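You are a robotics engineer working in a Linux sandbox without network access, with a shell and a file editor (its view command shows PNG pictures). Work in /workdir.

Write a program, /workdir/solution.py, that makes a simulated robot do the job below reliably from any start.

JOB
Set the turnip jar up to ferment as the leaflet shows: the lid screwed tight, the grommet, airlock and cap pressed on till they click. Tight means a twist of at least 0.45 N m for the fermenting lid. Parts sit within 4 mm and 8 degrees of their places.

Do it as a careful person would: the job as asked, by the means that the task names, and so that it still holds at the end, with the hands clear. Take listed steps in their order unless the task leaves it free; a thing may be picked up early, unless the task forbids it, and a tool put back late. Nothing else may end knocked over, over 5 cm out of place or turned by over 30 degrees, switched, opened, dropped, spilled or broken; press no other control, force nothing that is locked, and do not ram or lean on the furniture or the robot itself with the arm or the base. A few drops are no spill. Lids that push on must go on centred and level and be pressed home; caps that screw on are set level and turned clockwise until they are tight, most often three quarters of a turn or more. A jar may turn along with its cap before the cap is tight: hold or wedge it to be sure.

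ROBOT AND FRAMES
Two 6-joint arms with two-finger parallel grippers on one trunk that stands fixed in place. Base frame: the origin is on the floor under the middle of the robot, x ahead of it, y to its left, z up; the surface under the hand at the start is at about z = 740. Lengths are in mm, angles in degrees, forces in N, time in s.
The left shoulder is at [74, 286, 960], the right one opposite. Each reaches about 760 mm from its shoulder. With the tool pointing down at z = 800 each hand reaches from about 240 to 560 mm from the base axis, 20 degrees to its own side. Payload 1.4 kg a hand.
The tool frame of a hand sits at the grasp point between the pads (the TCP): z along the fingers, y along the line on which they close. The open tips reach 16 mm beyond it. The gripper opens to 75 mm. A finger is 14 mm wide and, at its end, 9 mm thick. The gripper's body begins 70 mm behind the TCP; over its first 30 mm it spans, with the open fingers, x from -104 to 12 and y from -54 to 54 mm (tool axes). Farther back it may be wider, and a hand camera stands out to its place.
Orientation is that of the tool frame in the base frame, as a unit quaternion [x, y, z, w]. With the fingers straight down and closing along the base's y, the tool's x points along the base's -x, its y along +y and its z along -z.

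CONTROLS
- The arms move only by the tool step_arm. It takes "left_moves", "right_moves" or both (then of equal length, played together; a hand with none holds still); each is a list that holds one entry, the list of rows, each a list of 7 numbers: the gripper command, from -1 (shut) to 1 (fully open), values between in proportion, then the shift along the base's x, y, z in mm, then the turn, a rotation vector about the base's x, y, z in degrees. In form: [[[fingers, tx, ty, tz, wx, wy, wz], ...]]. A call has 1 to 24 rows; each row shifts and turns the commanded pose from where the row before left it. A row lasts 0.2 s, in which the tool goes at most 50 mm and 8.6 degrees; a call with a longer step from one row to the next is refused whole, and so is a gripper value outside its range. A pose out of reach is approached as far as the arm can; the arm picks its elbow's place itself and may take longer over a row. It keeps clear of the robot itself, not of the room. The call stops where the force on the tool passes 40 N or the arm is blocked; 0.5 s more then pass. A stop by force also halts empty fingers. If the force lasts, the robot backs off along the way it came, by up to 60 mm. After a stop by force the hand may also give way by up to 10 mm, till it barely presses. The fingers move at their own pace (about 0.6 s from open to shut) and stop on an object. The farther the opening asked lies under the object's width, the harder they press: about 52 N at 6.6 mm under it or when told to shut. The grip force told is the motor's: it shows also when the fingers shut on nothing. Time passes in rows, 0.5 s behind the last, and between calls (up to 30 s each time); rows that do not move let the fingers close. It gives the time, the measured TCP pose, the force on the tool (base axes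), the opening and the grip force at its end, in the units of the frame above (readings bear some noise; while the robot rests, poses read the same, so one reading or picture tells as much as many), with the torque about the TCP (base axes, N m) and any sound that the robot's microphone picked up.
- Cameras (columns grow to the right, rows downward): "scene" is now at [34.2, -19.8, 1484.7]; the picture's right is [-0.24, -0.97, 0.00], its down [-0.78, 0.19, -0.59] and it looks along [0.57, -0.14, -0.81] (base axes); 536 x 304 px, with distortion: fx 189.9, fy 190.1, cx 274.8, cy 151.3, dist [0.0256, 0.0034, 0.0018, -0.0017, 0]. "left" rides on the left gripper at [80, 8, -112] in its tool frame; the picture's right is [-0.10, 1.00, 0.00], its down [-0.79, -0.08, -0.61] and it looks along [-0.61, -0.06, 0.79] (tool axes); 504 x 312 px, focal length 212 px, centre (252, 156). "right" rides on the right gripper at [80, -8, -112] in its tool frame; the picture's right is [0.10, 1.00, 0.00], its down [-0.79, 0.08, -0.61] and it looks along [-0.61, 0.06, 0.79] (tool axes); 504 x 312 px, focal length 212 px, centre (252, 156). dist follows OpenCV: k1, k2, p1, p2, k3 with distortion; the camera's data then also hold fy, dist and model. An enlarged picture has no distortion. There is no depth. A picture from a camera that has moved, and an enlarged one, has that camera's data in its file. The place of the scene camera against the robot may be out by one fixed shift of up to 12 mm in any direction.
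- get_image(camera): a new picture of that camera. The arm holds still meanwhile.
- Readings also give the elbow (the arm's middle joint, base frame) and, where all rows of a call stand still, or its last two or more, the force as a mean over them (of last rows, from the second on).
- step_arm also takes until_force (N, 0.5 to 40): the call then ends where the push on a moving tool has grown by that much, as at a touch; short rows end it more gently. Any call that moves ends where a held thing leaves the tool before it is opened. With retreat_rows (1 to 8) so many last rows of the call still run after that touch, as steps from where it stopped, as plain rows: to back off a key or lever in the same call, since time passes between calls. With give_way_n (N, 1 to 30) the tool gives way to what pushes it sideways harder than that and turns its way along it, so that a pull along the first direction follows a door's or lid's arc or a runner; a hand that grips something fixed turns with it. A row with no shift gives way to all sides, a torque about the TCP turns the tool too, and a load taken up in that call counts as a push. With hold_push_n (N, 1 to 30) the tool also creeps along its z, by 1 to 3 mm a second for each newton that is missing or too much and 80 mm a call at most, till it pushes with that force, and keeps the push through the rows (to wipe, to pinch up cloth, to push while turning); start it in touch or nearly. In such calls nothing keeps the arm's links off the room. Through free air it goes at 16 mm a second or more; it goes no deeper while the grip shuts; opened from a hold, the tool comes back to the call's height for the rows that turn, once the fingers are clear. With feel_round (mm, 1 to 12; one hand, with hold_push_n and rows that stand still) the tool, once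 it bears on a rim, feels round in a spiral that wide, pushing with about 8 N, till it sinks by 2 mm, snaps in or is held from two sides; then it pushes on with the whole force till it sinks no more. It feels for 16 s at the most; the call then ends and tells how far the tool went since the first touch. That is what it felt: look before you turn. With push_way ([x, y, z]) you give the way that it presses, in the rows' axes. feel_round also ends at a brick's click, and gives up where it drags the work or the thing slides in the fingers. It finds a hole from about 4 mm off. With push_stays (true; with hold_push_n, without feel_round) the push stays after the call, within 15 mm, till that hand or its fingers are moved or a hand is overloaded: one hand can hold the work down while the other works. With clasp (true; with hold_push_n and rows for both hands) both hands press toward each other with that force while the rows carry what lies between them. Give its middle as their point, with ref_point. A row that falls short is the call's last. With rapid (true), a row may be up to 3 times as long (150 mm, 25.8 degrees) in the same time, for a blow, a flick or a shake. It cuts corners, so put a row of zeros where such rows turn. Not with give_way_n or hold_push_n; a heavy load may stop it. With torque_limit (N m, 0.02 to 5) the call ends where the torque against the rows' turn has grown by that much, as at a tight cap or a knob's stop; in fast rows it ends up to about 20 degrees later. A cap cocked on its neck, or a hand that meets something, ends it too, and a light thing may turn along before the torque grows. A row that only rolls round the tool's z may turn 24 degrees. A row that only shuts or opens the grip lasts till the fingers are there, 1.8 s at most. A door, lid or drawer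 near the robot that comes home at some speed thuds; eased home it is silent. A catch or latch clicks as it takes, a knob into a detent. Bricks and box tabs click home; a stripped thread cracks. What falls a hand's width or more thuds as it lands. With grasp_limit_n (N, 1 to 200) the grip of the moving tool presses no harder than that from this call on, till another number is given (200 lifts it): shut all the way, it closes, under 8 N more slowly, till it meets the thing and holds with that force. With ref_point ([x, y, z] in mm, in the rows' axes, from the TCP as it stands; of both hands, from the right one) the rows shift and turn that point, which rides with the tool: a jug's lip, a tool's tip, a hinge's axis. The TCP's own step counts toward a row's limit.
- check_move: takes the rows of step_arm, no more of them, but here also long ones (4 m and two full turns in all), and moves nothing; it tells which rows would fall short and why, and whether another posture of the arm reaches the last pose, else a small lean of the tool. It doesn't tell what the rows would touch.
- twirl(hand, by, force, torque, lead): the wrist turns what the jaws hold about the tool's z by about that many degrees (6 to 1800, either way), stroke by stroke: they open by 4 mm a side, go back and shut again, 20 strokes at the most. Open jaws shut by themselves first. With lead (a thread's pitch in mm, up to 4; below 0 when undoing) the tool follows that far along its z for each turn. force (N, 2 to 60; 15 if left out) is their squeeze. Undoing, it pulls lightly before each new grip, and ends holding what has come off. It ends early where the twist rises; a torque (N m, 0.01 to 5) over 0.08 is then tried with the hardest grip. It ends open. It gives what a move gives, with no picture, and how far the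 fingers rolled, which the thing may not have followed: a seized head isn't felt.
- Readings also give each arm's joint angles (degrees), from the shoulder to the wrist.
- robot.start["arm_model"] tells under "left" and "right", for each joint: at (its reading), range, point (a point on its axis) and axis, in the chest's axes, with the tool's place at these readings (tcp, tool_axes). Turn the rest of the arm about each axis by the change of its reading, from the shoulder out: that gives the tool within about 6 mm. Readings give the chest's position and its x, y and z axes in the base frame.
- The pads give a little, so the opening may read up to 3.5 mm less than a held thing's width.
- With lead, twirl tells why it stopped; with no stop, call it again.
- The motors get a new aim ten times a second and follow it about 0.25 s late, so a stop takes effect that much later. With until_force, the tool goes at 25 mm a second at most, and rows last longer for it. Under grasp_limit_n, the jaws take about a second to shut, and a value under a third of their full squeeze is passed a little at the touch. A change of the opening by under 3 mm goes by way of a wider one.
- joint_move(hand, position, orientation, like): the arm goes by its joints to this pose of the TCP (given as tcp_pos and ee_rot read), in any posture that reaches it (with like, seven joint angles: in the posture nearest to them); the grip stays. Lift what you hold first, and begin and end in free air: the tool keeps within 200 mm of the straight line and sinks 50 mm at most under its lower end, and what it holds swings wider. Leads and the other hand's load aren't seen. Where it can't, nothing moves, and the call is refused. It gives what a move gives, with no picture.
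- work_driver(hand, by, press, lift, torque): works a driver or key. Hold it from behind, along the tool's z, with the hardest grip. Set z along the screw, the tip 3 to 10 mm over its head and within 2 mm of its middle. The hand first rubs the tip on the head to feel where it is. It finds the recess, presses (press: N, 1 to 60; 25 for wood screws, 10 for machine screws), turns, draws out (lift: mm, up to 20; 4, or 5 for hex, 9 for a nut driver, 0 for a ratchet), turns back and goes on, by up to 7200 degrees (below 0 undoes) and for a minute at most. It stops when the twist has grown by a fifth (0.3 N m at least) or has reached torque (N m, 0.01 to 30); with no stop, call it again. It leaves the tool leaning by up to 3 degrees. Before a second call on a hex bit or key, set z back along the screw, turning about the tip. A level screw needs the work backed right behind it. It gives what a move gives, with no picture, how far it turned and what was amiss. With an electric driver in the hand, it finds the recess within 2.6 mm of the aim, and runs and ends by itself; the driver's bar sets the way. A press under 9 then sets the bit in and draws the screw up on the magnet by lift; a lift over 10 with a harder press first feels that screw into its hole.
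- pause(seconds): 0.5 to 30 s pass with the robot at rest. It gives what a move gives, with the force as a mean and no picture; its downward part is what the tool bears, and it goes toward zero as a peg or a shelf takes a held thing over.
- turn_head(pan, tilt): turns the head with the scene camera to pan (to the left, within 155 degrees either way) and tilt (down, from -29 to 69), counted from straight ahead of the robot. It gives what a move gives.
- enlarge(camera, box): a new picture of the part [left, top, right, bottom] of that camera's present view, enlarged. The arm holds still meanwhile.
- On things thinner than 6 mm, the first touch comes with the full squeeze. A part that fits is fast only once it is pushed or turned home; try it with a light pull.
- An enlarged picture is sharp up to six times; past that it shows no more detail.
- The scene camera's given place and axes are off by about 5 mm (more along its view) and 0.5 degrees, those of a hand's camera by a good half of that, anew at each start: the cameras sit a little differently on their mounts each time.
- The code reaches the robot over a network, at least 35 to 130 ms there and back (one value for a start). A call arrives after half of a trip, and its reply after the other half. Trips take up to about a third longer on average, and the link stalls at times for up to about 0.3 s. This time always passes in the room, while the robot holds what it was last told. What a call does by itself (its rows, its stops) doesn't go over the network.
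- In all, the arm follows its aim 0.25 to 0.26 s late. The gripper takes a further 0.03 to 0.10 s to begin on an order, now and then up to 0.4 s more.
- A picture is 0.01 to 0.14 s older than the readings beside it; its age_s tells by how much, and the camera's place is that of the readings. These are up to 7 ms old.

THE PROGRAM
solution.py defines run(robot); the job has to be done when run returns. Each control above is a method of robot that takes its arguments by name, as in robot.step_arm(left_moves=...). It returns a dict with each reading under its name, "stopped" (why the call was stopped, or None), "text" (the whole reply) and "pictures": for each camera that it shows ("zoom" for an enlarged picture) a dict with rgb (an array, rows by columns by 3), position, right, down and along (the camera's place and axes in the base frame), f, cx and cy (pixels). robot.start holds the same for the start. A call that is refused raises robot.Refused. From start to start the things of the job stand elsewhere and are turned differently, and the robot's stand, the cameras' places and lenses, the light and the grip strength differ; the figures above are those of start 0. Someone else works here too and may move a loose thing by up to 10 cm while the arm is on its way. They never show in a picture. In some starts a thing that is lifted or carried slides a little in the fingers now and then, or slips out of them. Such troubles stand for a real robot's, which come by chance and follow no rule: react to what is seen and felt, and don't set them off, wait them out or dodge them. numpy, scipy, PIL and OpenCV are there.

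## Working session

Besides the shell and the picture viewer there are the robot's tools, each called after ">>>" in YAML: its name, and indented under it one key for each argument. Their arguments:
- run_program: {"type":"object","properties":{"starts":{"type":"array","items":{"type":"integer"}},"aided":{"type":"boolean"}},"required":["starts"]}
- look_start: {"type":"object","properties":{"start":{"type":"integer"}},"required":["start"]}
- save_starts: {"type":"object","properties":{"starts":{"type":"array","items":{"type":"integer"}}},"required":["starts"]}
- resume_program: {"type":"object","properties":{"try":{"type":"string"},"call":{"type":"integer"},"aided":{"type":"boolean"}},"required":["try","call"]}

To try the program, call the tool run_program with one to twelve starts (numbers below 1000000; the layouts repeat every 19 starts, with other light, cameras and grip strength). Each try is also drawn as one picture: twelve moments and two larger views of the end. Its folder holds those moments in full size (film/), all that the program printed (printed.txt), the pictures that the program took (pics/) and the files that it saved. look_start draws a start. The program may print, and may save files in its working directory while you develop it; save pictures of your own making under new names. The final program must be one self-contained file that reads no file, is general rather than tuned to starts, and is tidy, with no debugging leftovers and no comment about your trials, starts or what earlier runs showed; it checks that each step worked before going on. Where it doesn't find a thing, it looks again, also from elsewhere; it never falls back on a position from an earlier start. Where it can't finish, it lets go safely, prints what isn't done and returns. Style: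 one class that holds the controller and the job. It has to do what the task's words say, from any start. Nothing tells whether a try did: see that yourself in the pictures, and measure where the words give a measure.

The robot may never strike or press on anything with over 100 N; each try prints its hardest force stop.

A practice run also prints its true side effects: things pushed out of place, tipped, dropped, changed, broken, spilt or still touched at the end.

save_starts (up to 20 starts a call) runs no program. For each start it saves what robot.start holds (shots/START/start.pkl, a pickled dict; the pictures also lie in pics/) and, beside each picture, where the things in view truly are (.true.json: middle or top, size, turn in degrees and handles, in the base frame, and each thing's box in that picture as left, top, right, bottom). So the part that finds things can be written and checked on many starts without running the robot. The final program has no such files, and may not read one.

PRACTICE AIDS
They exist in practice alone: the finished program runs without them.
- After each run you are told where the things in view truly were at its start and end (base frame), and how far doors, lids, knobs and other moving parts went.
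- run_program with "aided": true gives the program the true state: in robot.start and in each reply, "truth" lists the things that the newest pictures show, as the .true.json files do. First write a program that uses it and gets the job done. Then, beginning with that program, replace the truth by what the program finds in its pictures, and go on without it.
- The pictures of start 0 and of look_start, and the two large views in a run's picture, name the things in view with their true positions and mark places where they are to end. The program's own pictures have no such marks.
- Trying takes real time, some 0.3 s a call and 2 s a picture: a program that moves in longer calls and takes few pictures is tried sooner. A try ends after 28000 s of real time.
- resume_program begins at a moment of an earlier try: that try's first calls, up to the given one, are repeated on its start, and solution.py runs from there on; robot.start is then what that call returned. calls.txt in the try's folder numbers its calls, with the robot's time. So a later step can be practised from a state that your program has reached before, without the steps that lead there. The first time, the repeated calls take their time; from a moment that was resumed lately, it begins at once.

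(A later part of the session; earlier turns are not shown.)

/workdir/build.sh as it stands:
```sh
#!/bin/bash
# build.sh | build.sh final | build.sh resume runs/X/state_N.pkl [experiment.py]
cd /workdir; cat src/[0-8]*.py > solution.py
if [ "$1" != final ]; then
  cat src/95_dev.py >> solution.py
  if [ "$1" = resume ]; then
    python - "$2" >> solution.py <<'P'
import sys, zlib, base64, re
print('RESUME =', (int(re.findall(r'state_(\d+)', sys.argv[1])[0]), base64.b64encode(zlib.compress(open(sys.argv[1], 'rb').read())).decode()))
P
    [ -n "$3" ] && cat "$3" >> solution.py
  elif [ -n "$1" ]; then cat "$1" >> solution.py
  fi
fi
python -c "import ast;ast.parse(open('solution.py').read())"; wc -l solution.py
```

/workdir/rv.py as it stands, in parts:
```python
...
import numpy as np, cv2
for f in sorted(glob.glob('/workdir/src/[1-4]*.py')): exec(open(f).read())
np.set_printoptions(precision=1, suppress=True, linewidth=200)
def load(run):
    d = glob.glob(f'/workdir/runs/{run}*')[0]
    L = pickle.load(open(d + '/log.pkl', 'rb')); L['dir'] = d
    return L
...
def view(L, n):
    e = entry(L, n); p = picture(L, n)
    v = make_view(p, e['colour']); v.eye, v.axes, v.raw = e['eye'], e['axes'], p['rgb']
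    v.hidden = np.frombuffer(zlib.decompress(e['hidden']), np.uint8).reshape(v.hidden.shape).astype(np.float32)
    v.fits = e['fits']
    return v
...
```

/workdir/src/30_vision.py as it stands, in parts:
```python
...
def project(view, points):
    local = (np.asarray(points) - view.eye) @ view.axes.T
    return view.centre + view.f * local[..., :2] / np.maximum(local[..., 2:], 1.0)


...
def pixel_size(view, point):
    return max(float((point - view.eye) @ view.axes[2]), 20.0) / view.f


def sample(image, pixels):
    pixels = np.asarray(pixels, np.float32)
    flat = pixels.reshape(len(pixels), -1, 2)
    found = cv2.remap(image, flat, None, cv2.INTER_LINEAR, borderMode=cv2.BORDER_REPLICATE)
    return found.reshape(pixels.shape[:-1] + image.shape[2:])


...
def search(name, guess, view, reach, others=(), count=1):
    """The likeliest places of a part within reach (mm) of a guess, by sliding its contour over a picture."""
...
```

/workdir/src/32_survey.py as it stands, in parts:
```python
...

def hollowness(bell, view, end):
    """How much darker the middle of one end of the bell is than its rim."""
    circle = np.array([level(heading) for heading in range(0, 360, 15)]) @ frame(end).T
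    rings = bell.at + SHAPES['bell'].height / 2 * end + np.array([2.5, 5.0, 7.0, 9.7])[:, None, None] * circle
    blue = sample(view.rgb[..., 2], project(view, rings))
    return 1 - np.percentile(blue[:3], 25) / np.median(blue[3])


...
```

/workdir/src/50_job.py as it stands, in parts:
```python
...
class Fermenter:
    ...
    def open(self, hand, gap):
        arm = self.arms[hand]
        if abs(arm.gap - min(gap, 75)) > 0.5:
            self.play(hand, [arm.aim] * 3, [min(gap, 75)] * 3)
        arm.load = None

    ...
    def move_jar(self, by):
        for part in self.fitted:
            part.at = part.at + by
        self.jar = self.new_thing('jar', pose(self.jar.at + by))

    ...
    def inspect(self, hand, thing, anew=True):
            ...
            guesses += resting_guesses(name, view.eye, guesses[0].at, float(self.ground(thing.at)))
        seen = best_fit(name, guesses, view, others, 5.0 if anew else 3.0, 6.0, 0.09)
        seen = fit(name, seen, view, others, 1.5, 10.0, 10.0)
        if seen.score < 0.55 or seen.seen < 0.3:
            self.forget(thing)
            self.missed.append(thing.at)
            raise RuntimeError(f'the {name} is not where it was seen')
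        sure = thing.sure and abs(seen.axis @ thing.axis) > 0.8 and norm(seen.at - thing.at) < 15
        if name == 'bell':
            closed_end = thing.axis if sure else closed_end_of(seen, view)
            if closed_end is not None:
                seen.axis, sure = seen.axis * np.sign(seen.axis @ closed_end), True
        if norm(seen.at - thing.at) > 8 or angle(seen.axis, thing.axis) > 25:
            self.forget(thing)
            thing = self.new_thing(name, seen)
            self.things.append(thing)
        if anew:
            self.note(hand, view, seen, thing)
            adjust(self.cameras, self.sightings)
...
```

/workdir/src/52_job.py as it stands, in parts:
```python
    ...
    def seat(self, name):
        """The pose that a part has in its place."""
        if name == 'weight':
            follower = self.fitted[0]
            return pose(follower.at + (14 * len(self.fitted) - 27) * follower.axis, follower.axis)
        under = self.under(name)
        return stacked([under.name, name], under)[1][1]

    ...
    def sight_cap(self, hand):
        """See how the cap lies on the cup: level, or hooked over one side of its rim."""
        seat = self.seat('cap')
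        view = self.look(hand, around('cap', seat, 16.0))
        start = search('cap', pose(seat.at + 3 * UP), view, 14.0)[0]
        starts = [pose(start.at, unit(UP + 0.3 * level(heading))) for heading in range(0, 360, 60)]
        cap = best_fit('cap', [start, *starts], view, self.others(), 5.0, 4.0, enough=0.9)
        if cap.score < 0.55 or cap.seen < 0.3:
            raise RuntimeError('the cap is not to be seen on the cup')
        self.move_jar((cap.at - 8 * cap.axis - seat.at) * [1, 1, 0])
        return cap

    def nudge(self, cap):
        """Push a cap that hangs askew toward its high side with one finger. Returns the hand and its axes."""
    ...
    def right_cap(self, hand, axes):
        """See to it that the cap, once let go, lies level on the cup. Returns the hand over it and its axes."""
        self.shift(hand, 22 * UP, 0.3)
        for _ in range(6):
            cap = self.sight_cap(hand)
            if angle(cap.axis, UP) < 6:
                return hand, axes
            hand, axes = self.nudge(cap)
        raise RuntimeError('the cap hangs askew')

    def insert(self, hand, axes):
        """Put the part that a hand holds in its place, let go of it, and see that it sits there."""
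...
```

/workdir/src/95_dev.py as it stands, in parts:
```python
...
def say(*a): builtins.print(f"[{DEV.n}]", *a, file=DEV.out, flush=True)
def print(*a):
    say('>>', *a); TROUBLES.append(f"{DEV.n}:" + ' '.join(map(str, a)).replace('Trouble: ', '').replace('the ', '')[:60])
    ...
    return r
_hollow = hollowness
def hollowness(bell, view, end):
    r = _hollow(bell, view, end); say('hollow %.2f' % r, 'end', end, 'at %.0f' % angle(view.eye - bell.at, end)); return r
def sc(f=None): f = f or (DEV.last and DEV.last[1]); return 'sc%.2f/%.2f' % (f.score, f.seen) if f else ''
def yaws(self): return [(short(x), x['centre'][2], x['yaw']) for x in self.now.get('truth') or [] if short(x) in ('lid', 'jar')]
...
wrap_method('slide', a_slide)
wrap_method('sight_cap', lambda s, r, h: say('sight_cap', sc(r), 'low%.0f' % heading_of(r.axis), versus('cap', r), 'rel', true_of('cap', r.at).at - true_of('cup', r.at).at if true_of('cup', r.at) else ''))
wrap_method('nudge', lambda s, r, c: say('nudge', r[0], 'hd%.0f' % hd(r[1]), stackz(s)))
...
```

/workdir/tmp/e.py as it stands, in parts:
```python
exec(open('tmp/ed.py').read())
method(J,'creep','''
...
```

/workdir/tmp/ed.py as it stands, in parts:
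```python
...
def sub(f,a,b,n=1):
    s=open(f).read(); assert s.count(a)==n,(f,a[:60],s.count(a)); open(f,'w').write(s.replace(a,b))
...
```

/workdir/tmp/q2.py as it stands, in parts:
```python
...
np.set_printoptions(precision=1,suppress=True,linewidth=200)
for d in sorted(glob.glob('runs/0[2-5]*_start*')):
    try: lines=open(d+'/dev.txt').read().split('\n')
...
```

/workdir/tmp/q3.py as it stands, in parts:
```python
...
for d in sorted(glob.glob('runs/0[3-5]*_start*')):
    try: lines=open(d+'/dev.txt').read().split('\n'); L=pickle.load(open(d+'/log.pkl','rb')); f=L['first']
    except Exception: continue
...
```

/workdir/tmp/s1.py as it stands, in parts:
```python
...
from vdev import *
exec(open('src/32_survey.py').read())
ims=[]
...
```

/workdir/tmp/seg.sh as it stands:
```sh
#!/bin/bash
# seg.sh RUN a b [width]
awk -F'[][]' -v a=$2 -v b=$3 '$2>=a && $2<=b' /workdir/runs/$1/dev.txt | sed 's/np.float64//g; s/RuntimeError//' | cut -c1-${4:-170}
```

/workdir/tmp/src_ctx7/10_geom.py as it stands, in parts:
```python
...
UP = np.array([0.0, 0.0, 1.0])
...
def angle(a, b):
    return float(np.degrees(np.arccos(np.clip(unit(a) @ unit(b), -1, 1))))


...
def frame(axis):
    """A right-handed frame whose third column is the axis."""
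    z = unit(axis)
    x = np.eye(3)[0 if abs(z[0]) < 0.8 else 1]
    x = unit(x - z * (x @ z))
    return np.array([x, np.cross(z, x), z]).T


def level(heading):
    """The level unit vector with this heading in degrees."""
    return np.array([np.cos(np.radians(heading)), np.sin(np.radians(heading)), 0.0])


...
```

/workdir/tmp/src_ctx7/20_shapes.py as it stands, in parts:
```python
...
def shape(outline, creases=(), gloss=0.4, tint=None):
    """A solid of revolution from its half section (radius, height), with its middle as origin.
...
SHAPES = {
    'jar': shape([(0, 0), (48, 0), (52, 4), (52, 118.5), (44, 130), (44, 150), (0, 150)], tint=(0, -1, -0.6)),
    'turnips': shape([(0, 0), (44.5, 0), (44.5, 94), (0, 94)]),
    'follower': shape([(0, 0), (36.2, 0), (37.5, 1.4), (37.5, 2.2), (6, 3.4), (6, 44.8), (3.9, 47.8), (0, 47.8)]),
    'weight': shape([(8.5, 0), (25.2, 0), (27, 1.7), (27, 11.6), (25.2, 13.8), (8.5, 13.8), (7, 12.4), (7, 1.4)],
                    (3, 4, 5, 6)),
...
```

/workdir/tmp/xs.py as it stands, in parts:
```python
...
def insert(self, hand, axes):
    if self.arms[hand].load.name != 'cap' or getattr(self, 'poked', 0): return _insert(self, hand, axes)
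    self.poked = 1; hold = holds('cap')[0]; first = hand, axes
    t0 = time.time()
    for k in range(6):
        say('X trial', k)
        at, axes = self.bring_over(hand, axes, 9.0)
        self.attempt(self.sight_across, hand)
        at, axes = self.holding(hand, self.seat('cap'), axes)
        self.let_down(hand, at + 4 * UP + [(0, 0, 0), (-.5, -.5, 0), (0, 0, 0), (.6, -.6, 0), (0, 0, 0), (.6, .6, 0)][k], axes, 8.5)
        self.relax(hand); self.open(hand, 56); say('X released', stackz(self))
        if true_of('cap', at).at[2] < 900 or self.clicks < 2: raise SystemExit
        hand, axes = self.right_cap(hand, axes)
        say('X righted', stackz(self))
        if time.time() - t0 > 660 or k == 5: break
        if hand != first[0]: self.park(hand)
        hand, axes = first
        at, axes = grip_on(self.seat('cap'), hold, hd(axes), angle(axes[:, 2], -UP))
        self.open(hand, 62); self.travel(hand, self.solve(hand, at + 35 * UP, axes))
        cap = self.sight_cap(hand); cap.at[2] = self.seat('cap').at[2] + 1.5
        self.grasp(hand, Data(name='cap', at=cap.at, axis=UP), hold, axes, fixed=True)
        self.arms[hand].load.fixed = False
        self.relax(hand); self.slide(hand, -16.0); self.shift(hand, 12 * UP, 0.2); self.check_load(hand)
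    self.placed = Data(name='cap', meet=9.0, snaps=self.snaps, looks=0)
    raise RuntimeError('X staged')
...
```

```bash
cd /workdir && cat > tmp/caph.py <<'EOF'
import sys, os; sys.path.insert(0, '/workdir')
from rv import *
rows = []
for d in sorted(glob.glob('runs/0[2-5]*')):
    if not os.path.exists(d + '/log.pkl') or not os.path.exists(d + '/dev.txt'): continue
    lines = [l for l in open(d + '/dev.txt') if ' inspect cap ' in l or ' sight_cap ' in l]
    if not lines: continue
    try: L = load(d[5:])
    except Exception as e: print(d, e); continue
    for l in lines:
        n = int(l[1:l.index(']')])
        import re
        m = re.search(r'\] T(\d+) y', l)
        if not m: continue
        try: v = view(L, n)
        except Exception as e: continue
        f = [x for x in v.fits if x[0] == 'cap']
        if not f: continue
        r = f[-1][4] if 'inspect' in l else max((x[4] for x in f), key=lambda r: r.evidence)
        v.fits = None; v.alike = {}; v.tone = None; v.raw = None
        rows.append((d[5:], n, int(m.group(1)), r, v, 'inspect' in l))
print(len(rows))
out = []
for d, n, T, r, v, ins in rows:
    end = r.axis * np.sign((v.eye - r.at) @ r.axis)
    g = np.linspace(-22, 22, 67)
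    pts = r.at + 7 * end + np.stack(np.meshgrid(g, g), -1) @ frame(end)[:, :2].T
    px = project(v, pts)
    out.append(dict(d=d, n=n, T=T, ang=angle(v.eye - r.at - 7 * end, end), estT=angle(r.axis, UP), ins=ins, score=r.score, img=sample(v.rgb, px), hid=sample(v.hidden, px), size=pixel_size(v, r.at)))
pickle.dump(out, open('tmp/caph.pkl', 'wb'))
EOF
time python tmp/caph.py
```

```text
137
real	0m11.689s
user	0m8.875s
sys	0m1.503s
```

```bash
cd /workdir && cat > tmp/caph2.py <<'EOF'
import pickle, numpy as np, cv2
o = pickle.load(open('tmp/caph.pkl', 'rb'))
g = np.linspace(-22, 22, 67); X, Y = np.meshgrid(g, g); R = np.hypot(X, Y)
def measure(e, rad=17.5):
    m = (R < rad) & (e['hid'] < 0.3)
    if m.sum() < 50: return 0, 0
    l = np.log(e['img'][..., 0][m] + 0.05); x, y = X[m] / 20, Y[m] / 20
    A = np.stack([x * 0 + 1, x, y], 1)
    res = l - A @ np.linalg.lstsq(A, l, rcond=None)[0]
    rim = (R > 19.2) & (R < 20.3) & (e['hid'] < 0.3)
    return res.std(), 1 - np.percentile(e['img'][..., 0][m], 10) / np.median(e['img'][..., 0][rim])
for e in o: e['m'] = measure(e)
for cls in (0, 1):
    s = sorted([e for e in o if (e['T'] > 135) == cls and not 45 < e['T'] < 135], key=lambda e: e['m'][0] * (1 if cls else -1))
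    print('open' if cls else 'closed', len(s))
    for e in s[:14]: print('  ', e['d'], e['n'], 'T', e['T'], 'est %.0f ang %.0f sc %.2f size %.2f' % (e['estT'], e['ang'], e['score'], e['size']), 'm %.3f %.2f' % e['m'])
s = sorted(o, key=lambda e: -e['m'][0])[:48]
ims = []
for e in s:
    im = cv2.resize(np.clip(e['img'][..., ::-1] * 200, 0, 255).astype(np.uint8), (110, 110)); cv2.putText(im, '%d %.2f %.0f' % (e['T'], e['m'][0], e['ang']), (2, 12), 0, 0.4, (255, 255, 255), 1); ims.append(im)
cv2.imwrite('tmp/a.png', np.vstack([np.hstack(ims[k:k + 12]) for k in range(0, 48, 12)]))
EOF
python tmp/caph2.py
```

```text
closed 119
   045_start51 471 T 0 est 1 ang 5 sc 0.99 size 0.18 m 0.132 0.45
   043_start32 668 T 0 est 2 ang 5 sc 0.99 size 0.18 m 0.132 0.34
   043_start37 481 T 0 est 179 ang 73 sc 0.66 size 0.13 m 0.120 0.17
   042_start22 527 T 0 est 0 ang 57 sc 0.92 size 0.22 m 0.103 0.28
   046_start57 633 T 0 est 1 ang 72 sc 0.92 size 0.13 m 0.091 0.17
   027_start6 462 T 13 est 13 ang 54 sc 0.94 size 0.15 m 0.090 0.12
   046_start60 469 T 0 est 0 ang 57 sc 0.94 size 0.22 m 0.088 0.27
   041_start55 512 T 13 est 12 ang 75 sc 0.90 size 0.12 m 0.086 0.22
   036_start55 509 T 13 est 13 ang 50 sc 0.91 size 0.25 m 0.083 0.23
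   046_start57 487 T 0 est 1 ang 73 sc 0.88 size 0.13 m 0.081 0.14
   052_start94 523 T 0 est 1 ang 52 sc 0.89 size 0.15 m 0.078 0.07
   031_start9 553 T 0 est 0 ang 73 sc 0.88 size 0.13 m 0.071 0.17
   035_start9 558 T 0 est 0 ang 71 sc 0.87 size 0.13 m 0.070 0.17
   045_start56 503 T 0 est 1 ang 53 sc 0.90 size 0.15 m 0.069 0.09
open 16
   053_start63 487 T 180 est 1 ang 54 sc 0.93 size 0.15 m 0.180 0.40
   053_start63 483 T 180 est 0 ang 42 sc 0.93 size 0.23 m 0.202 0.46
   053_start63 603 T 180 est 1 ang 53 sc 0.79 size 0.21 m 0.255 0.60
   053_start63 546 T 180 est 1 ang 52 sc 0.82 size 0.21 m 0.258 0.60
   053_start63 515 T 180 est 1 ang 53 sc 0.82 size 0.21 m 0.262 0.63
   053_start63 575 T 180 est 1 ang 53 sc 0.78 size 0.21 m 0.263 0.65
   053_start63 632 T 180 est 1 ang 53 sc 0.79 size 0.21 m 0.266 0.64
   053_start63 512 T 180 est 1 ang 56 sc 0.78 size 0.20 m 0.292 0.66
   053_start63 708 T 180 est 2 ang 61 sc 0.80 size 0.14 m 0.307 0.69
   053_start63 739 T 180 est 1 ang 56 sc 0.79 size 0.20 m 0.308 0.70
   053_start63 704 T 180 est 1 ang 51 sc 0.85 size 0.22 m 0.312 0.64
   053_start63 572 T 180 est 2 ang 64 sc 0.78 size 0.20 m 0.342 0.76
   053_start63 672 T 180 est 2 ang 65 sc 0.78 size 0.20 m 0.344 0.78
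   053_start63 543 T 180 est 2 ang 63 sc 0.78 size 0.20 m 0.344 0.75
```

View /workdir/tmp/a.png

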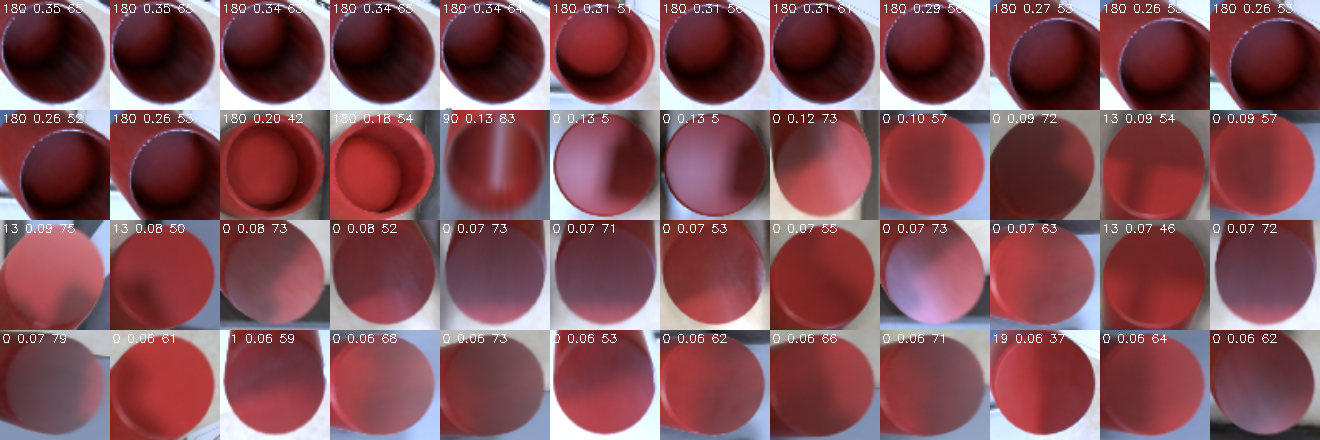

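```bash
cd /workdir && python - <<'EOF'
import json, glob
for s in range(19):
    fs = glob.glob(f'shots/{s}/pics/*scene.true.json') or glob.glob(f'shots/{s}/*scene*.true.json')
    if not fs: continue
    t = json.load(open(fs[0])); t = t if isinstance(t, list) else t.get('things', t)
    print(s, [(x['name'].split()[-1][:4], x['tilt']) for x in t if x.get('tilt', 0) > 5], end='; ')
EOF
cat > tmp/caph3.py <<'EOF'
import pickle, numpy as np, cv2
o = pickle.load(open('tmp/caph.pkl', 'rb'))
a = np.radians(np.arange(0, 360, 10))
def ring(img, r): return cv2.remap(img, np.float32([(r * np.cos(a) + 22) * 1.5]), np.float32([(r * np.sin(a) + 22) * 1.5]), cv2.INTER_LINEAR)[0]
def measure(e):
    red = np.ascontiguousarray(e['img'][..., 0])
    out = []
    for rr, ri, p in ((19.8, 17.3, 50), (19.8, 17.3, 70), (19.6, 16.5, 50), (19.6, 16.5, 70), (19.6, 15, 60)):
        out.append(np.percentile(1 - ring(red, ri) / ring(red, rr), p))
    return out
M = np.array([measure(e) for e in o]); T = np.array([e['T'] for e in o]); A = np.array([e['ang'] for e in o])
np.set_printoptions(precision=2, suppress=True, linewidth=200)
for k in range(M.shape[1]):
    print(k, 'closed max', np.sort(M[T < 45, k])[-6:], A[T < 45][np.argsort(M[T < 45, k])[-6:]].round(), 'open min', np.sort(M[T > 135, k])[:5])
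print(np.percentile(A, [5, 25, 50, 75, 95]))
print([(e['d'], e['n'], e['T'], round(e['estT'])) for e in o if abs(e['T'] - e['estT']) > 60 and '053' not in e['d']])
EOF
python tmp/caph3.py
```

```text
0 [('foll', 7), ('weig', 11), ('lid', 6)]; 1 []; 2 []; 3 [('weig', 11)]; 4 [('foll', 7), ('weig', 15), ('bell', 90)]; 5 []; 6 [('cap', 13)]; 7 [('foll', 8), ('weig', 11), ('lid', 7)]; 8 []; 9 [('grom', 180)]; 10 [('foll', 8), ('weig', 19), ('lid', 8), ('cap', 13)]; 11 [('foll', 8)]; 12 [('foll', 10), ('weig', 14)]; 13 []; 14 [('weig', 17), ('bell', 90), ('lid', 6)]; 15 [('grom', 60)]; 16 [('foll', 7), ('weig', 15), ('cap', 14)]; 17 [('weig', 11), ('bell', 90), ('lid', 6), ('cap', 13)]; 18 [('grom', 61)]; 0 closed max [0.09 0.1  0.1  0.1  0.1  0.1 ] [71. 58. 68. 72. 72. 72.] open min [-0.02  0.13  0.17  0.18  0.2 ]
1 closed max [0.18 0.19 0.2  0.21 0.23 0.37] [52. 72. 54. 72. 68. 58.] open min [0.2  0.29 0.34 0.34 0.36]
2 closed max [0.08 0.09 0.09 0.1  0.1  0.11] [72. 62. 72. 68. 58. 72.] open min [0.08 0.11 0.18 0.21 0.22]
3 closed max [0.12 0.12 0.14 0.15 0.17 0.35] [68. 72. 68. 72. 72. 58.] open min [0.18 0.25 0.25 0.33 0.33]
4 closed max [0.12 0.13 0.14 0.14 0.17 0.23] [68. 68. 62. 72. 72. 58.] open min [-0.03 -0.    0.02  0.11  0.15]
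[42.   53.14 58.02 65.4  72.85]
[('043_start37', 477, 0, 179), ('043_start37', 481, 0, 179)]
```

```bash
cd /workdir && cat tmp/ed.py && cat > tmp/e1.py <<'EOF'
exec(open('tmp/ed.py').read())
S = 'src/32_survey.py'
s = open(S).read()
s = s[:s.index('def hollowness(')] + '''def end_shades(name, part, view, radii):
    """The end of a part that faces the eye, how far aslant it is seen, and the part's colour on circles across it."""
    end = part.axis * np.sign((view.eye - part.at) @ part.axis)
    middle = part.at + SHAPES[name].height / 2 * end
    circle = np.array([level(heading) for heading in range(0, 360, 15)]) @ frame(end).T
    rgb = sample(view.rgb, project(view, middle + np.array(radii)[:, None, None] * circle))
    return end, angle(view.eye - middle, end), rgb[..., 2 if name == 'bell' else 0]


def closed_end_of(name, part, view):
    """The way that the closed end of the bell or the cap points, if the picture shows one of its ends well enough.

    An open end is darker inside than on its rim.
    """
    if name == 'bell':
        end, aslant, shades = end_shades(name, part, view, (2.5, 5.0, 7.0, 9.7))
        hollow = np.percentile(shades[:-1], 25) < 0.65 * np.median(shades[-1])
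    else:
        end, aslant, shades = end_shades(name, part, view, (6.0, 10.0, 14.0, 16.5, 19.6))
        hollow = (np.percentile(shades[:-1], 10) < 0.7 * np.median(shades[-1])
                  and np.percentile(shades[-2] / shades[-1], 25) < 0.86)
    if aslant > (58 if name == 'bell' else 78):
        return None
    return -end if hollow else end
'''
open(S, 'w').write(s)
sub(J, """        if name == 'bell':
            closed_end = thing.axis if sure else closed_end_of(seen, view)
""", """        if name == 'bell' or (name == 'cap' and anew):
            closed_end = thing.axis if sure and name == 'bell' else closed_end_of(name, seen, view)
""")
sub(K, """        self.move_jar((cap.at - 8 * cap.axis - seat.at) * [1, 1, 0])
""", """        closed_end = closed_end_of('cap', cap, view)
        if closed_end is not None and closed_end[2] < 0:
            raise RuntimeError('the cap lies upside down')
        self.move_jar((cap.at - 8 * cap.axis - seat.at) * [1, 1, 0])
""")
sub(D, """_hollow = hollowness
def hollowness(bell, view, end):
    r = _hollow(bell, view, end); say('hollow %.2f' % r, 'end', end, 'at %.0f' % angle(view.eye - bell.at, end)); return r
""", """_closed = closed_end_of
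def closed_end_of(name, part, view):
    r = _closed(name, part, view); say('closed end', name, r); return r
""")
EOF
python tmp/e1.py && cat >> tmp/caph.py <<'EOF'
bad = 0
for d, n, T, r, v, ins in rows:
    c = closed_end_of('cap', r, v); e, a, sh = end_shades('cap', r, v, (6.0, 10.0, 14.0, 16.5, 19.6))
    m = np.percentile(sh[:-1], 10) / np.median(sh[-1]), np.percentile(sh[-2] / sh[-1], 25)
    if c is None or abs(angle(c, UP) - T) > 40 or (T < 45 and m[0] < 0.8 and m[1] < 0.92) or (T > 135 and (m[0] > 0.55 or m[1] > 0.75)): print(d, n, T, c, '%.0f %.2f %.2f' % (a, *m))
EOF
python tmp/caph.py
```

```text
A,J,K,D='src/40_arm.py','src/50_job.py','src/52_job.py','src/95_dev.py'
def sub(f,a,b,n=1):
    s=open(f).read(); assert s.count(a)==n,(f,a[:60],s.count(a)); open(f,'w').write(s.replace(a,b))
def method(f,name,new):
    s=open(f).read(); a=s.index(f'    def {name}('); import re
    m=re.compile(r'\n(?=    def |    # ---|\ndef )').search(s,a+10); b=m.start()+1 if m else len(s)
    open(f,'w').write(s[:a]+new.strip('\n')+'\n\n'+s[b:] if s[b:b+1]!='\n' else s[:a]+new.strip('\n')+'\n\n'+s[b:])
137
036_start46 600 0 None 79 0.89 0.98
043_start30 460 0 [ 0. -0.  1.] 62 0.79 0.89
043_start37 501 90 None 83 0.82 0.83
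043_start37 506 90 None 90 0.91 0.92
045_start51 471 0 [ 0. -0.  1.] 5 0.52 0.91
046_start60 469 0 [ 0. -0.  1.] 57 0.73 0.92
048_start63 478 0 [-0.  0. -1.] 58 0.66 0.62
052_start76 527 0 [ 0. -0.  1.] 72 0.77 0.84
052_start84 778 0 [ 0. -0.  1.] 72 0.78 0.86
052_start94 574 0 [ 0. -0.  1.] 52 0.78 0.87
053_start63 487 180 [-0.  0. -1.] 54 0.57 0.71
053_start63 546 180 [-0. -0. -1.] 52 0.45 0.81
053_start63 603 180 [-0. -0. -1.] 53 0.41 0.77
```

```bash
cd /workdir && python rv.py 048_start63 478 && tmp/seg.sh 048_start63 476 479 200
```

```text
[478] sight_cap sc0.89/1.00 low-62 [403.8   7.9 974.1] T0.8 err[-0.2 -7.1  1.1] T0 y-45 rel [ 0.  0. 33.]
```

View /workdir/tmp/a.png

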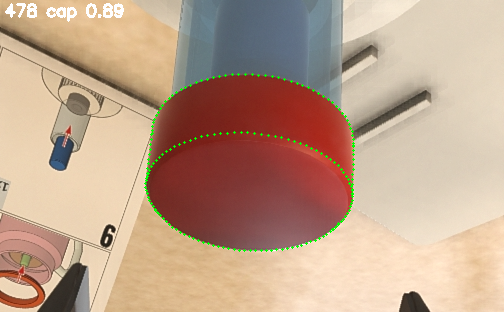

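```bash
cd /workdir && cat > tmp/e1.py <<'EOF'
exec(open('tmp/ed.py').read())
S = 'src/32_survey.py'
s = open(S).read()
s = s[:s.index('def end_shades(')] + '''def closed_end_of(name, part, view):
    """The way that the closed end of the bell or the cap points, if the picture shows one of its ends well enough.

    An open end is darker inside than on its rim, and that of the cap is shaded unevenly too.
    """
    end = part.axis * np.sign((view.eye - part.at) @ part.axis)
    middle = part.at + SHAPES[name].height / 2 * end
    if angle(view.eye - middle, end) > (58 if name == 'bell' else 78):
        return None
    radii = (2.5, 5.0, 7.0, 9.7) if name == 'bell' else (6.0, 10.0, 12.5, 14.5, 16.5, 19.6)
    rings = np.array(radii)[:, None, None] * [level(heading) for heading in range(0, 360, 15)]
    rgb = sample(view.rgb, project(view, middle + rings @ frame(end).T))
    if name == 'bell':
        return -end if np.percentile(rgb[:-1, :, 2], 25) < 0.65 * np.median(rgb[-1, :, 2]) else end
    red, spots = np.log(rgb[..., 0] + 0.05), (rings[:-1] + UP).reshape(-1, 3)
    uneven = np.std(red[:-1].ravel() - spots @ np.linalg.lstsq(spots, red[:-1].ravel(), rcond=None)[0])
    return -end if uneven > 0.13 and np.percentile(red[-1] - red[-2], 75) > 0.12 else end
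'''
open(S, 'w').write(s)
sub(K, """        closed_end = closed_end_of('cap', cap, view)
        if closed_end is not None and closed_end[2] < 0:
            raise RuntimeError('the cap lies upside down')
""", "")
sub(K, """            if angle(cap.axis, UP) < 6:
                return hand, axes
            hand, axes = self.nudge(cap)
""", """            if angle(cap.axis, UP) >= 6:
                hand, axes = self.nudge(cap)
            elif cap.at[2] > self.seat('cap').at[2] + 6:
                raise RuntimeError('the cap lies on top of the rim')
            else:
                return hand, axes
""")
s = open('tmp/caph.py').read(); s = s[:s.index('bad = 0')] + '''
src = open('src/32_survey.py').read(); src = src[src.index('def closed_end_of('):].replace("return -end if uneven", "globals()['M'] = uneven, np.percentile(red[-1] - red[-2], 75)\\n    return -end if uneven"); exec(src)
for d, n, T, r, v, ins in rows:
    c = closed_end_of('cap', r, v)
    if c is not None and (abs(angle(c, UP) - T) > 40 or (T < 45 and M[0] > 0.08) or (T > 135 and (M[0] < 0.2 or M[1] < 0.2))): print(d, n, T, c, '%.3f %.2f' % M)
'''
open('tmp/caph.py', 'w').write(s)
EOF
python tmp/e1.py && python tmp/caph.py; grep -h 'sight_cap' runs/0{48,49,50,51,52}*/dev.txt | sed 's/.*low-*[0-9]* //' | awk '{print}' | cut -c1-80 | grep -E ' T[0-5]\.[0-9] ' | sed 's/ T.*err/ err/' | head -40
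```

```text
137
027_start6 462 13 [ 0.  -0.2  1. ] 0.091 0.02
036_start55 509 13 [-0.2  0.   1. ] 0.083 0.01
041_start55 512 13 [-0.2  0.   1. ] 0.086 -0.01
042_start22 527 0 [ 0. -0.  1.] 0.099 0.07
043_start32 668 0 [ 0. -0.  1.] 0.131 0.04
043_start37 481 0 [-0. -0.  1.] 0.118 -0.01
045_start51 471 0 [ 0. -0.  1.] 0.134 0.09
046_start57 487 0 [ 0. -0.  1.] 0.081 0.00
046_start57 633 0 [0. 0. 1.] 0.090 0.05
046_start60 469 0 [ 0. -0.  1.] 0.083 0.08
053_start63 483 180 [-0.  0. -1.] 0.188 0.45
053_start63 487 180 [-0.  0. -1.] 0.178 0.33
053_start63 546 180 [-0. -0. -1.] 0.251 0.15
[403.3   7.8 973.6] err[-0.7 -7.2  0.6] T0 y-45 rel [ 0.  0. 33.]
[403.8   7.9 974.1] err[-0.2 -7.1  1.1] T0 y-45 rel [ 0.  0. 33.]
[404.8   6.3 973. ] err[ 0.8 -8.7  0. ] T0 y-30 rel [ 0.  0. 33.]
[403.8   5.4 975.1] err[-0.2 -9.6  2.1] T0 y-31 rel [ 0.  0. 33.]
[404.6   6.5 973.5] err[ 0.6 -8.5  0.5] T0 y-23 rel [ 0.  0. 33.]
[406.    7.3 975. ] err[ 2.  -7.7  2. ] T0 y-28 rel [ 0.  0. 33.]
[555.4  12.3 974.1] err[ 4.4 -2.7  1.1] T0 y123 rel [ 0.  0. 33.]
[611.5  -7.9 974.1] err[ 4.5 -4.9  1.1] T0 y84 rel [ 0.  1. 33.]
[406.6 -39.4 973.6] err[ 2.6 -5.4  0.6] T0 y83 rel [ 0.  0. 33.]
```

```bash
cd /workdir && sed -i 's/uneven > 0.13 /uneven > 0.14 /' src/32_survey.py && sed -i 's/time.time() - t0 > 660 or k == 5/time.time() - t0 > 500 or k == 5/' tmp/xs.py && ./build.sh resume runs/046_start63/state_313.pkl tmp/xs.py
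```

```text
2589 solution.py
```

>>> resume_program:
  try: "046_start63"
  call: 313
  aided: true

```text
start 63: the program ran to its end; ended at 1445 s after 426 calls; force stops 0; side effects: none; picture: runs/054_start63/film.png
truly, at the start (base frame, mm): turnip jar middle [407.0, 32.0, 815.0], turned -81.0 degrees; pickle follower middle [366.0, 247.0, 772.0], turned -155.0 degrees; stoneware weight middle [507.0, 360.0, 755.0], turned -103.0 degrees; stoneware weight middle [309.0, 343.0, 747.0], turned 90.0 degrees; jar gasket middle [548.0, 224.0, 761.0], turned -88.0 degrees; airlock bell middle [319.0, -250.0, 757.0], turned 129.0 degrees; fermenting lid middle [567.0, -146.0, 766.0], turned -5.0 degrees; lid grommet middle [381.0, -104.0, 758.0], turned -91.0 degrees; airlock cup middle [607.0, -283.0, 782.0], turned -83.0 degrees; airlock cap middle [448.0, -335.0, 752.0], turned -151.0 degrees; grey fermenting board middle [482.0, -197.0, 754.0], turned -87.0 degrees; white fermenting board middle [491.0, 277.0, 748.0], turned -88.0 degrees
truly, at the end (base frame, mm): turnip jar middle [405.0, 36.0, 815.0], turned -93.0 degrees; pickle follower middle [403.0, 16.0, 862.0], turned 164.0 degrees; stoneware weight middle [404.0, 16.0, 849.0], turned -155.0 degrees; stoneware weight middle [404.0, 16.0, 863.0], turned 79.0 degrees; jar gasket middle [404.0, 15.0, 888.0], turned -134.0 degrees; airlock bell middle [402.0, 16.0, 951.0], turned 117.0 degrees; fermenting lid middle [404.0, 15.0, 895.0], turned -172.0 degrees; lid grommet middle [404.0, 15.0, 914.0], turned -63.0 degrees; airlock cup middle [404.0, 15.0, 940.0], turned -40.0 degrees; airlock cap middle [404.0, 15.0, 973.0], turned -22.0 degrees; white fermenting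 board middle [491.0, 277.0, 748.0], turned -88.0 degrees; grey fermenting board middle [482.0, -197.0, 754.0], turned -87.0 degrees
343:grommet does not go in | 685:X staged | 704:cap has not gone home | 739:The jar is set up.
```

```bash
cd /workdir; tmp/seg.sh 054_start63 313 800 170 | grep -v -E 'sight lid|refit|vantage|inspect|load sc|onward' | cut -c1-150 | head -110
```

```text
[315] --- step 5 grommet 652s cpu0
[323] pick grommet hd50 right L11 a0 r0 tilt35 cost-1.2 to hd40 
[330] grasp grommet gap 24.6 [-0.8 -0.5  0.4] [-0.2, 0.3, -0.8]
[342]   lean 3.0 2.5 [-0.9 -0.8  0.5] [-1.2, -0.8, 1.1] [402.2   6.7 921.9] T0.4 err[ 1.2 -6.3 -2.1] T1 y-102
[343]   lean 4.0 4.5 [-1.5 -0.2  0.8] [-0.5, 0.1, 3.4] [401.7   7.4 921.8] T0.1 err[ 0.7 -5.6 -2.2] T1 y-102
[343] enter False [-1.5 -0.2  7. ] 10.5
[343] RAISE step ('the grommet does not go in') sc0.82/0.93
[343] >> Trouble: the grommet does not go in
[345] --- step 5 grommet 726s cpu8
[354] survey cup bel cap jar [403.2   7.7 814.3] 86 True
[362] enter True [0.  0.6 5.7] 10.5
[372]   creep 5 from [-0.6 -0.8  8.3] to [-0.1  0.1  0.9] lowest 0.9
[373]   slide 5.5 tips [0.3 0.1 4.4] [-3.4, -2.7, -0.2] true [ 0.  0. 20.]
[377] HEARD snap [-4.6, -2.2, 3.7]
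[378] press_home grommet high5.7 clicks 1 [('gro', 914.0, 0)]
[380] confirm grommet sc0.94/0.89 off [ 0.1 -0.  -0.7] [402.9   9.5 913.8] T0.9 err[-1.1 -5.5 -0.2] T0 y-63
[380] --- step 6 cup 783s cpu15
[386] pick cup hd-0 right L6 a0 r0 tilt30 cost-1.5 to hd40 
[393] grasp cup gap 34.9 [ 0.2 -0.1  0.4] [-3.1, -0.2, -0.3]
[403] enter True [ 0.9 -0.7 11.8] 19.0
[416]   creep 7 from [-0.2 -0.8 10.1] to [ 0.2  0.5 -2.8] lowest -2.8
[417]   slide 5.5 tips [ 0.2 -0.4 11.5] [-0.7, 0.3, 1.7] true [ 0.  0. 46.]
[423] HEARD snap [-1.2, -0.6, 5.9]
[424] press_home cup high11.8 clicks 2 [('gro', 914.0, 0), ('cup', 940.0, 0)]
[426] confirm cup sc0.78/0.97 off [ 0.5 -0.2 -1. ] [403.8   8.7 939.8] T1.0 err[-0.2 -6.3 -0.2] T0 y-40
[426] --- step 7 bell 868s cpu20
[432] closed end bell [-0. -0.  1.]
[434] pick bell hd50 right L13 a0 r0 tilt30 cost-1.2 to hd40 
[441] grasp bell gap 19.7 [-2.  -0.  -1.4] [0.2, 0.4, -0.2]
[458]   creep 7 from [-1.   0.2 10.1] to [ 0.5  0.1 -4.5] lowest -4.5
[459]   slide 16.0 bell [ 0.1 -0.1 24.7] [-1.7, -1.0, 0.0] true [-2.  1. 36.]
[463] confirm bell sc0.85/1.00 off [-1.1  2.  -0.9] [403.4  10.  950.1] T0.9 err[ 1.4 -6.  -0.9] T0 y117
[463] --- step 8 cap 941s cpu28
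[469] closed end cap [ 0.  -0.2  1. ]
[469] pick cap hd-90 right L2 a0 r0 tilt25 cost-0.7 to hd40 
[477] grasp cap gap 41.0 [ 0.8  0.1 -0.1] [0.3, 0.0, -0.4]
[479] X trial 0
[488] across ['sc0.86/0.62', 'sc0.72/0.87'] miss [-1.3 -1.1 -0. ] rel [-0.4 -0.1 21.1] true [ 0.  0. 53.]
[497]   creep 7 from [ 0.3  0.3 12.3] to [ 0.1 -0.1 -4.1] lowest -4.1
[498]   slide 8.5 cap [-0.1 -0.5  7.2] [-2.3, -1.5, 1.7] true [-1.  1. 40.]
[500] X released [('gro', 914.0, 0), ('cup', 940.0, 0), ('cap', 976.0, 10)]
[502] sight_cap sc0.89/1.00 low134 [403.6   7.8 976.1] T9.5 err[ 0.6 -7.2  0.1] T10 y-21 rel [-1.  0. 36.]
[507] sight_cap sc0.89/1.00 low134 [404.2   7.2 976.2] T9.5 err[ 1.2 -7.8  0.2] T10 y-21 rel [-1.  0. 36.]
[511] nudge right hd40 [('gro', 914.0, 0), ('cup', 940.0, 0), ('cap', 973.0, 0)]
[512] sight_cap sc0.89/1.00 low-53 [404.3   7.1 973.6] T0.7 err[ 0.3 -6.9  0.6] T0 y-21 rel [ 0. -1. 33.]
[512] X righted [('gro', 914.0, 0), ('cup', 940.0, 0), ('cap', 973.0, 0)]
[515] sight_cap sc0.91/1.00 low-55 [403.6   8.  973.3] T0.8 err[-0.4 -6.   0.3] T0 y-21 rel [ 0. -1. 33.]
[518] grasp cap gap 40.8 [-0.1 -0.6 -2.9] [2.5, 1.2, 0.4]
[520]   slide -16.0 cap [ 0.4 -0.8 11.4] [0.7, 0.8, -2.2] true [ 0.  0. 43.]
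[522] X trial 1
[530] across ['sc0.87/0.49', 'sc0.70/0.88'] miss [-1.4 -1.1  0. ] rel [-1.2 -1.  19.2] true [-1. -1. 52.]
[537]   creep 6 from [ 0.7 -0.8  8.5] to [ 0.4  0.  -1.9] lowest -1.9
[538]   slide 8.5 cap [-0.3 -0.4  6.5] [-2.4, -1.9, 0.4] true [ 0. -2. 40.]
[540] X released [('gro', 914.0, 0), ('cup', 940.0, 0), ('cap', 973.0, 0)]
[542] sight_cap sc0.88/1.00 low-56 [403.4   8.2 973.4] T0.8 err[-0.6 -6.8  0.4] T0 y-21 rel [ 0.  0. 33.]
[542] X righted [('gro', 914.0, 0), ('cup', 940.0, 0), ('cap', 973.0, 0)]
[545] sight_cap sc0.90/1.00 low-57 [403.9   7.6 973.2] T0.8 err[-0.1 -7.4  0.2] T0 y-21 rel [ 0.  0. 33.]
[548] grasp cap gap 40.8 [-0.1 -1.7 -3.2] [-1.0, -1.1, 0.1]
[550]   slide -16.0 cap [-0.3 -0.9 14.2] [3.4, 2.2, -0.6] true [ 0.  0. 45.]
[552] X trial 2
[559] across ['sc0.92/0.51', 'sc0.69/0.84'] miss [-0.4 -0.3  0. ] rel [-2.8 -0.7 16.9] true [-3. -1. 51.]
[565]   creep 5 from [-1.5  0.3  9. ] to [-0.2  0.1  1.4] lowest 1.4
[566]   slide 8.5 cap [-0.6 -0.2  8.1] [-2.7, -1.3, 1.0] true [-2.  1. 43.]
[568] X released [('gro', 914.0, 0), ('cup', 940.0, 0), ('cap', 977.0, 14)]
[570] sight_cap sc0.89/1.00 low124 [403.4   8.2 976.5] T13.4 err[ 0.4 -7.8 -0.5] T14 y-20 rel [-1.  1. 37.]
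[575] sight_cap sc0.89/1.00 low125 [403.1   8.6 976.8] T13.6 err[ 0.1 -7.4 -0.2] T14 y-20 rel [-1.  1. 37.]
[579] nudge right hd30 [('gro', 914.0, 0), ('cup', 940.0, 0), ('cap', 976.0, 11)]
[580] sight_cap sc0.89/1.00 low113 [404.5   7.5 975.7] T10.5 err[ 0.5 -8.5 -0.3] T11 y-20 rel [ 0.  1. 36.]
[583] sight_cap sc0.90/1.00 low113 [404.5   7.2 975.7] T10.5 err[ 0.5 -8.8 -0.3] T11 y-20 rel [ 0.  1. 36.]
[587] nudge right hd20 [('gro', 914.0, 0), ('cup', 940.0, 0), ('cap', 973.0, 0)]
[588] sight_cap sc0.92/1.00 low-48 [405.8   5.9 972.9] T0.4 err[ 1.8 -9.1 -0.1] T0 y-20 rel [ 0.  0. 33.]
[588] X righted [('gro', 914.0, 0), ('cup', 940.0, 0), ('cap', 973.0, 0)]
[591] sight_cap sc0.91/1.00 low-58 [404.9   6.5 973.1] T0.9 err[ 0.9 -8.5  0.1] T0 y-20 rel [ 0.  0. 33.]
[594] grasp cap gap 41.1 [-0.5 -0.1 -5.5] [1.0, 0.9, -0.1]
[596]   slide -16.0 cap [ 0.3 -0.8 11.2] [2.4, 2.5, -0.5] true [ 0. -1. 43.]
[598] X trial 3
[606] across ['sc0.83/0.54', 'sc0.67/0.76'] miss [-1.1 -0.9 -0. ] rel [-0.1 -0.3 13.9] true [ 0.  0. 47.]
[612]   creep 5 from [-0.2 -0.9  9.7] to [0.  0.1 0.2] lowest 0.2
[613]   slide 8.5 cap [ 0.6 -0.8  5.8] [-2.4, -2.4, 0.9] true [ 0. -1. 40.]
[615] X released [('gro', 914.0, 0), ('cup', 940.0, 0), ('cap', 973.0, 0)]
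[617] sight_cap sc0.90/1.00 low-59 [403.8   7.7 973.2] T0.9 err[-0.2 -7.3  0.2] T0 y-21 rel [ 0.  0. 33.]
[617] X righted [('gro', 914.0, 0), ('cup', 940.0, 0), ('cap', 973.0, 0)]
[620] sight_cap sc0.91/1.00 low-64 [403.4   7.8 973.6] T0.9 err[-0.6 -7.2  0.6] T0 y-21 rel [ 0.  0. 33.]
[622] grasp cap gap 40.9 [ 1.2 -0.5  2.1] [0.8, 0.4, 0.7]
[624]   slide -16.0 cap [ 0.4 -1.  16.9] [0.1, 0.8, -2.4] true [ 0.  0. 48.]
[626] X trial 4
[634] across ['sc0.87/0.70', 'sc0.68/0.85'] miss [-0.4 -0.3  0. ] rel [ 0.7  1.2 17.3] true [ 1.  1. 51.]
[639]   creep 4 from [-0.9 -0.5 11. ] to [-0.   0.2 -0.1] lowest -0.1
[640]   slide 8.5 cap [-0.  -0.2  6.2] [-1.0, -1.2, 0.4] true [-1.  1. 40.]
[642] X released [('gro', 914.0, 0), ('cup', 940.0, 0), ('cap', 975.0, 9)]
[644] sight_cap sc0.88/1.00 low120 [403.4   8.  975.5] T8.1 err[-0.6 -7.   0.5] T9 y-21 rel [ 0.  0. 35.]
[649] sight_cap sc0.90/1.00 low120 [403.2   8.2 975.5] T8.4 err[-0.8 -6.8  0.5] T9 y-21 rel [ 0.  0. 35.]
[654] nudge right hd30 [('gro', 914.0, 0), ('cup', 940.0, 0), ('cap', 973.0, 0)]
[655] sight_cap sc0.91/1.00 low-43 [404.5   7.2 973.4] T0.6 err[ 0.5 -7.8  0.4] T0 y-21 rel [ 0.  0. 33.]
[655] X righted [('gro', 914.0, 0), ('cup', 940.0, 0), ('cap', 973.0, 0)]
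[658] sight_cap sc0.91/1.00 low-57 [404.8   6.7 973. ] T0.8 err[ 0.8 -8.3  0. ] T0 y-21 rel [ 0.  0. 33.]
[661] grasp cap gap 41.0 [-1.6 -1.  -7.5] [4.3, 2.8, 1.1]
[663]   slide -16.0 cap [-0.6 -0.4 12.4] [2.3, 1.1, 0.0] true [-1.  0. 44.]
[665] X trial 5
[673] across ['sc0.84/0.46', 'sc0.70/0.90'] miss [-0. -0. -0.] rel [-0.9 -1.  21. ] true [-1. -1. 55.]
[680]   creep 6 from [0.2 0.2 5.5] to [-0.3 -0.1  1.4] lowest 1.4
[681]   slide 8.5 cap [ 0.2 -0.1  9. ] [-2.9, -2.5, -1.8] true [ 0.  0. 43.]
[683] X released [('gro', 914.0, 0), ('cup', 940.0, 0), ('cap', 973.0, 0)]
[685] sight_cap sc0.90/1.00 low-63 [404.2   7.4 973.2] T0.9 err[ 0.2 -7.6  0.2] T0 y-20 rel [ 0.  0. 33.]
[685] X righted [('gro', 914.0, 0), ('cup', 940.0, 0), ('cap', 973.0, 0)]
[685] RAISE step ('X staged') sc0.90/1.00
[685] >> Trouble: X staged
[690] --- step 8 cap 1361s cpu52
[701] survey  jar [403.3   8.  813.9] 86 True
[704] confirm cap sc0.91/1.00 off [ 0.6 -0.8 -0.7] [405.8   6.  974.6] T0.4 err[ 1.8 -9.   1.6] T0 y-20
```

```bash
cd /workdir && ./build.sh
```

```text
2558 solution.py
```

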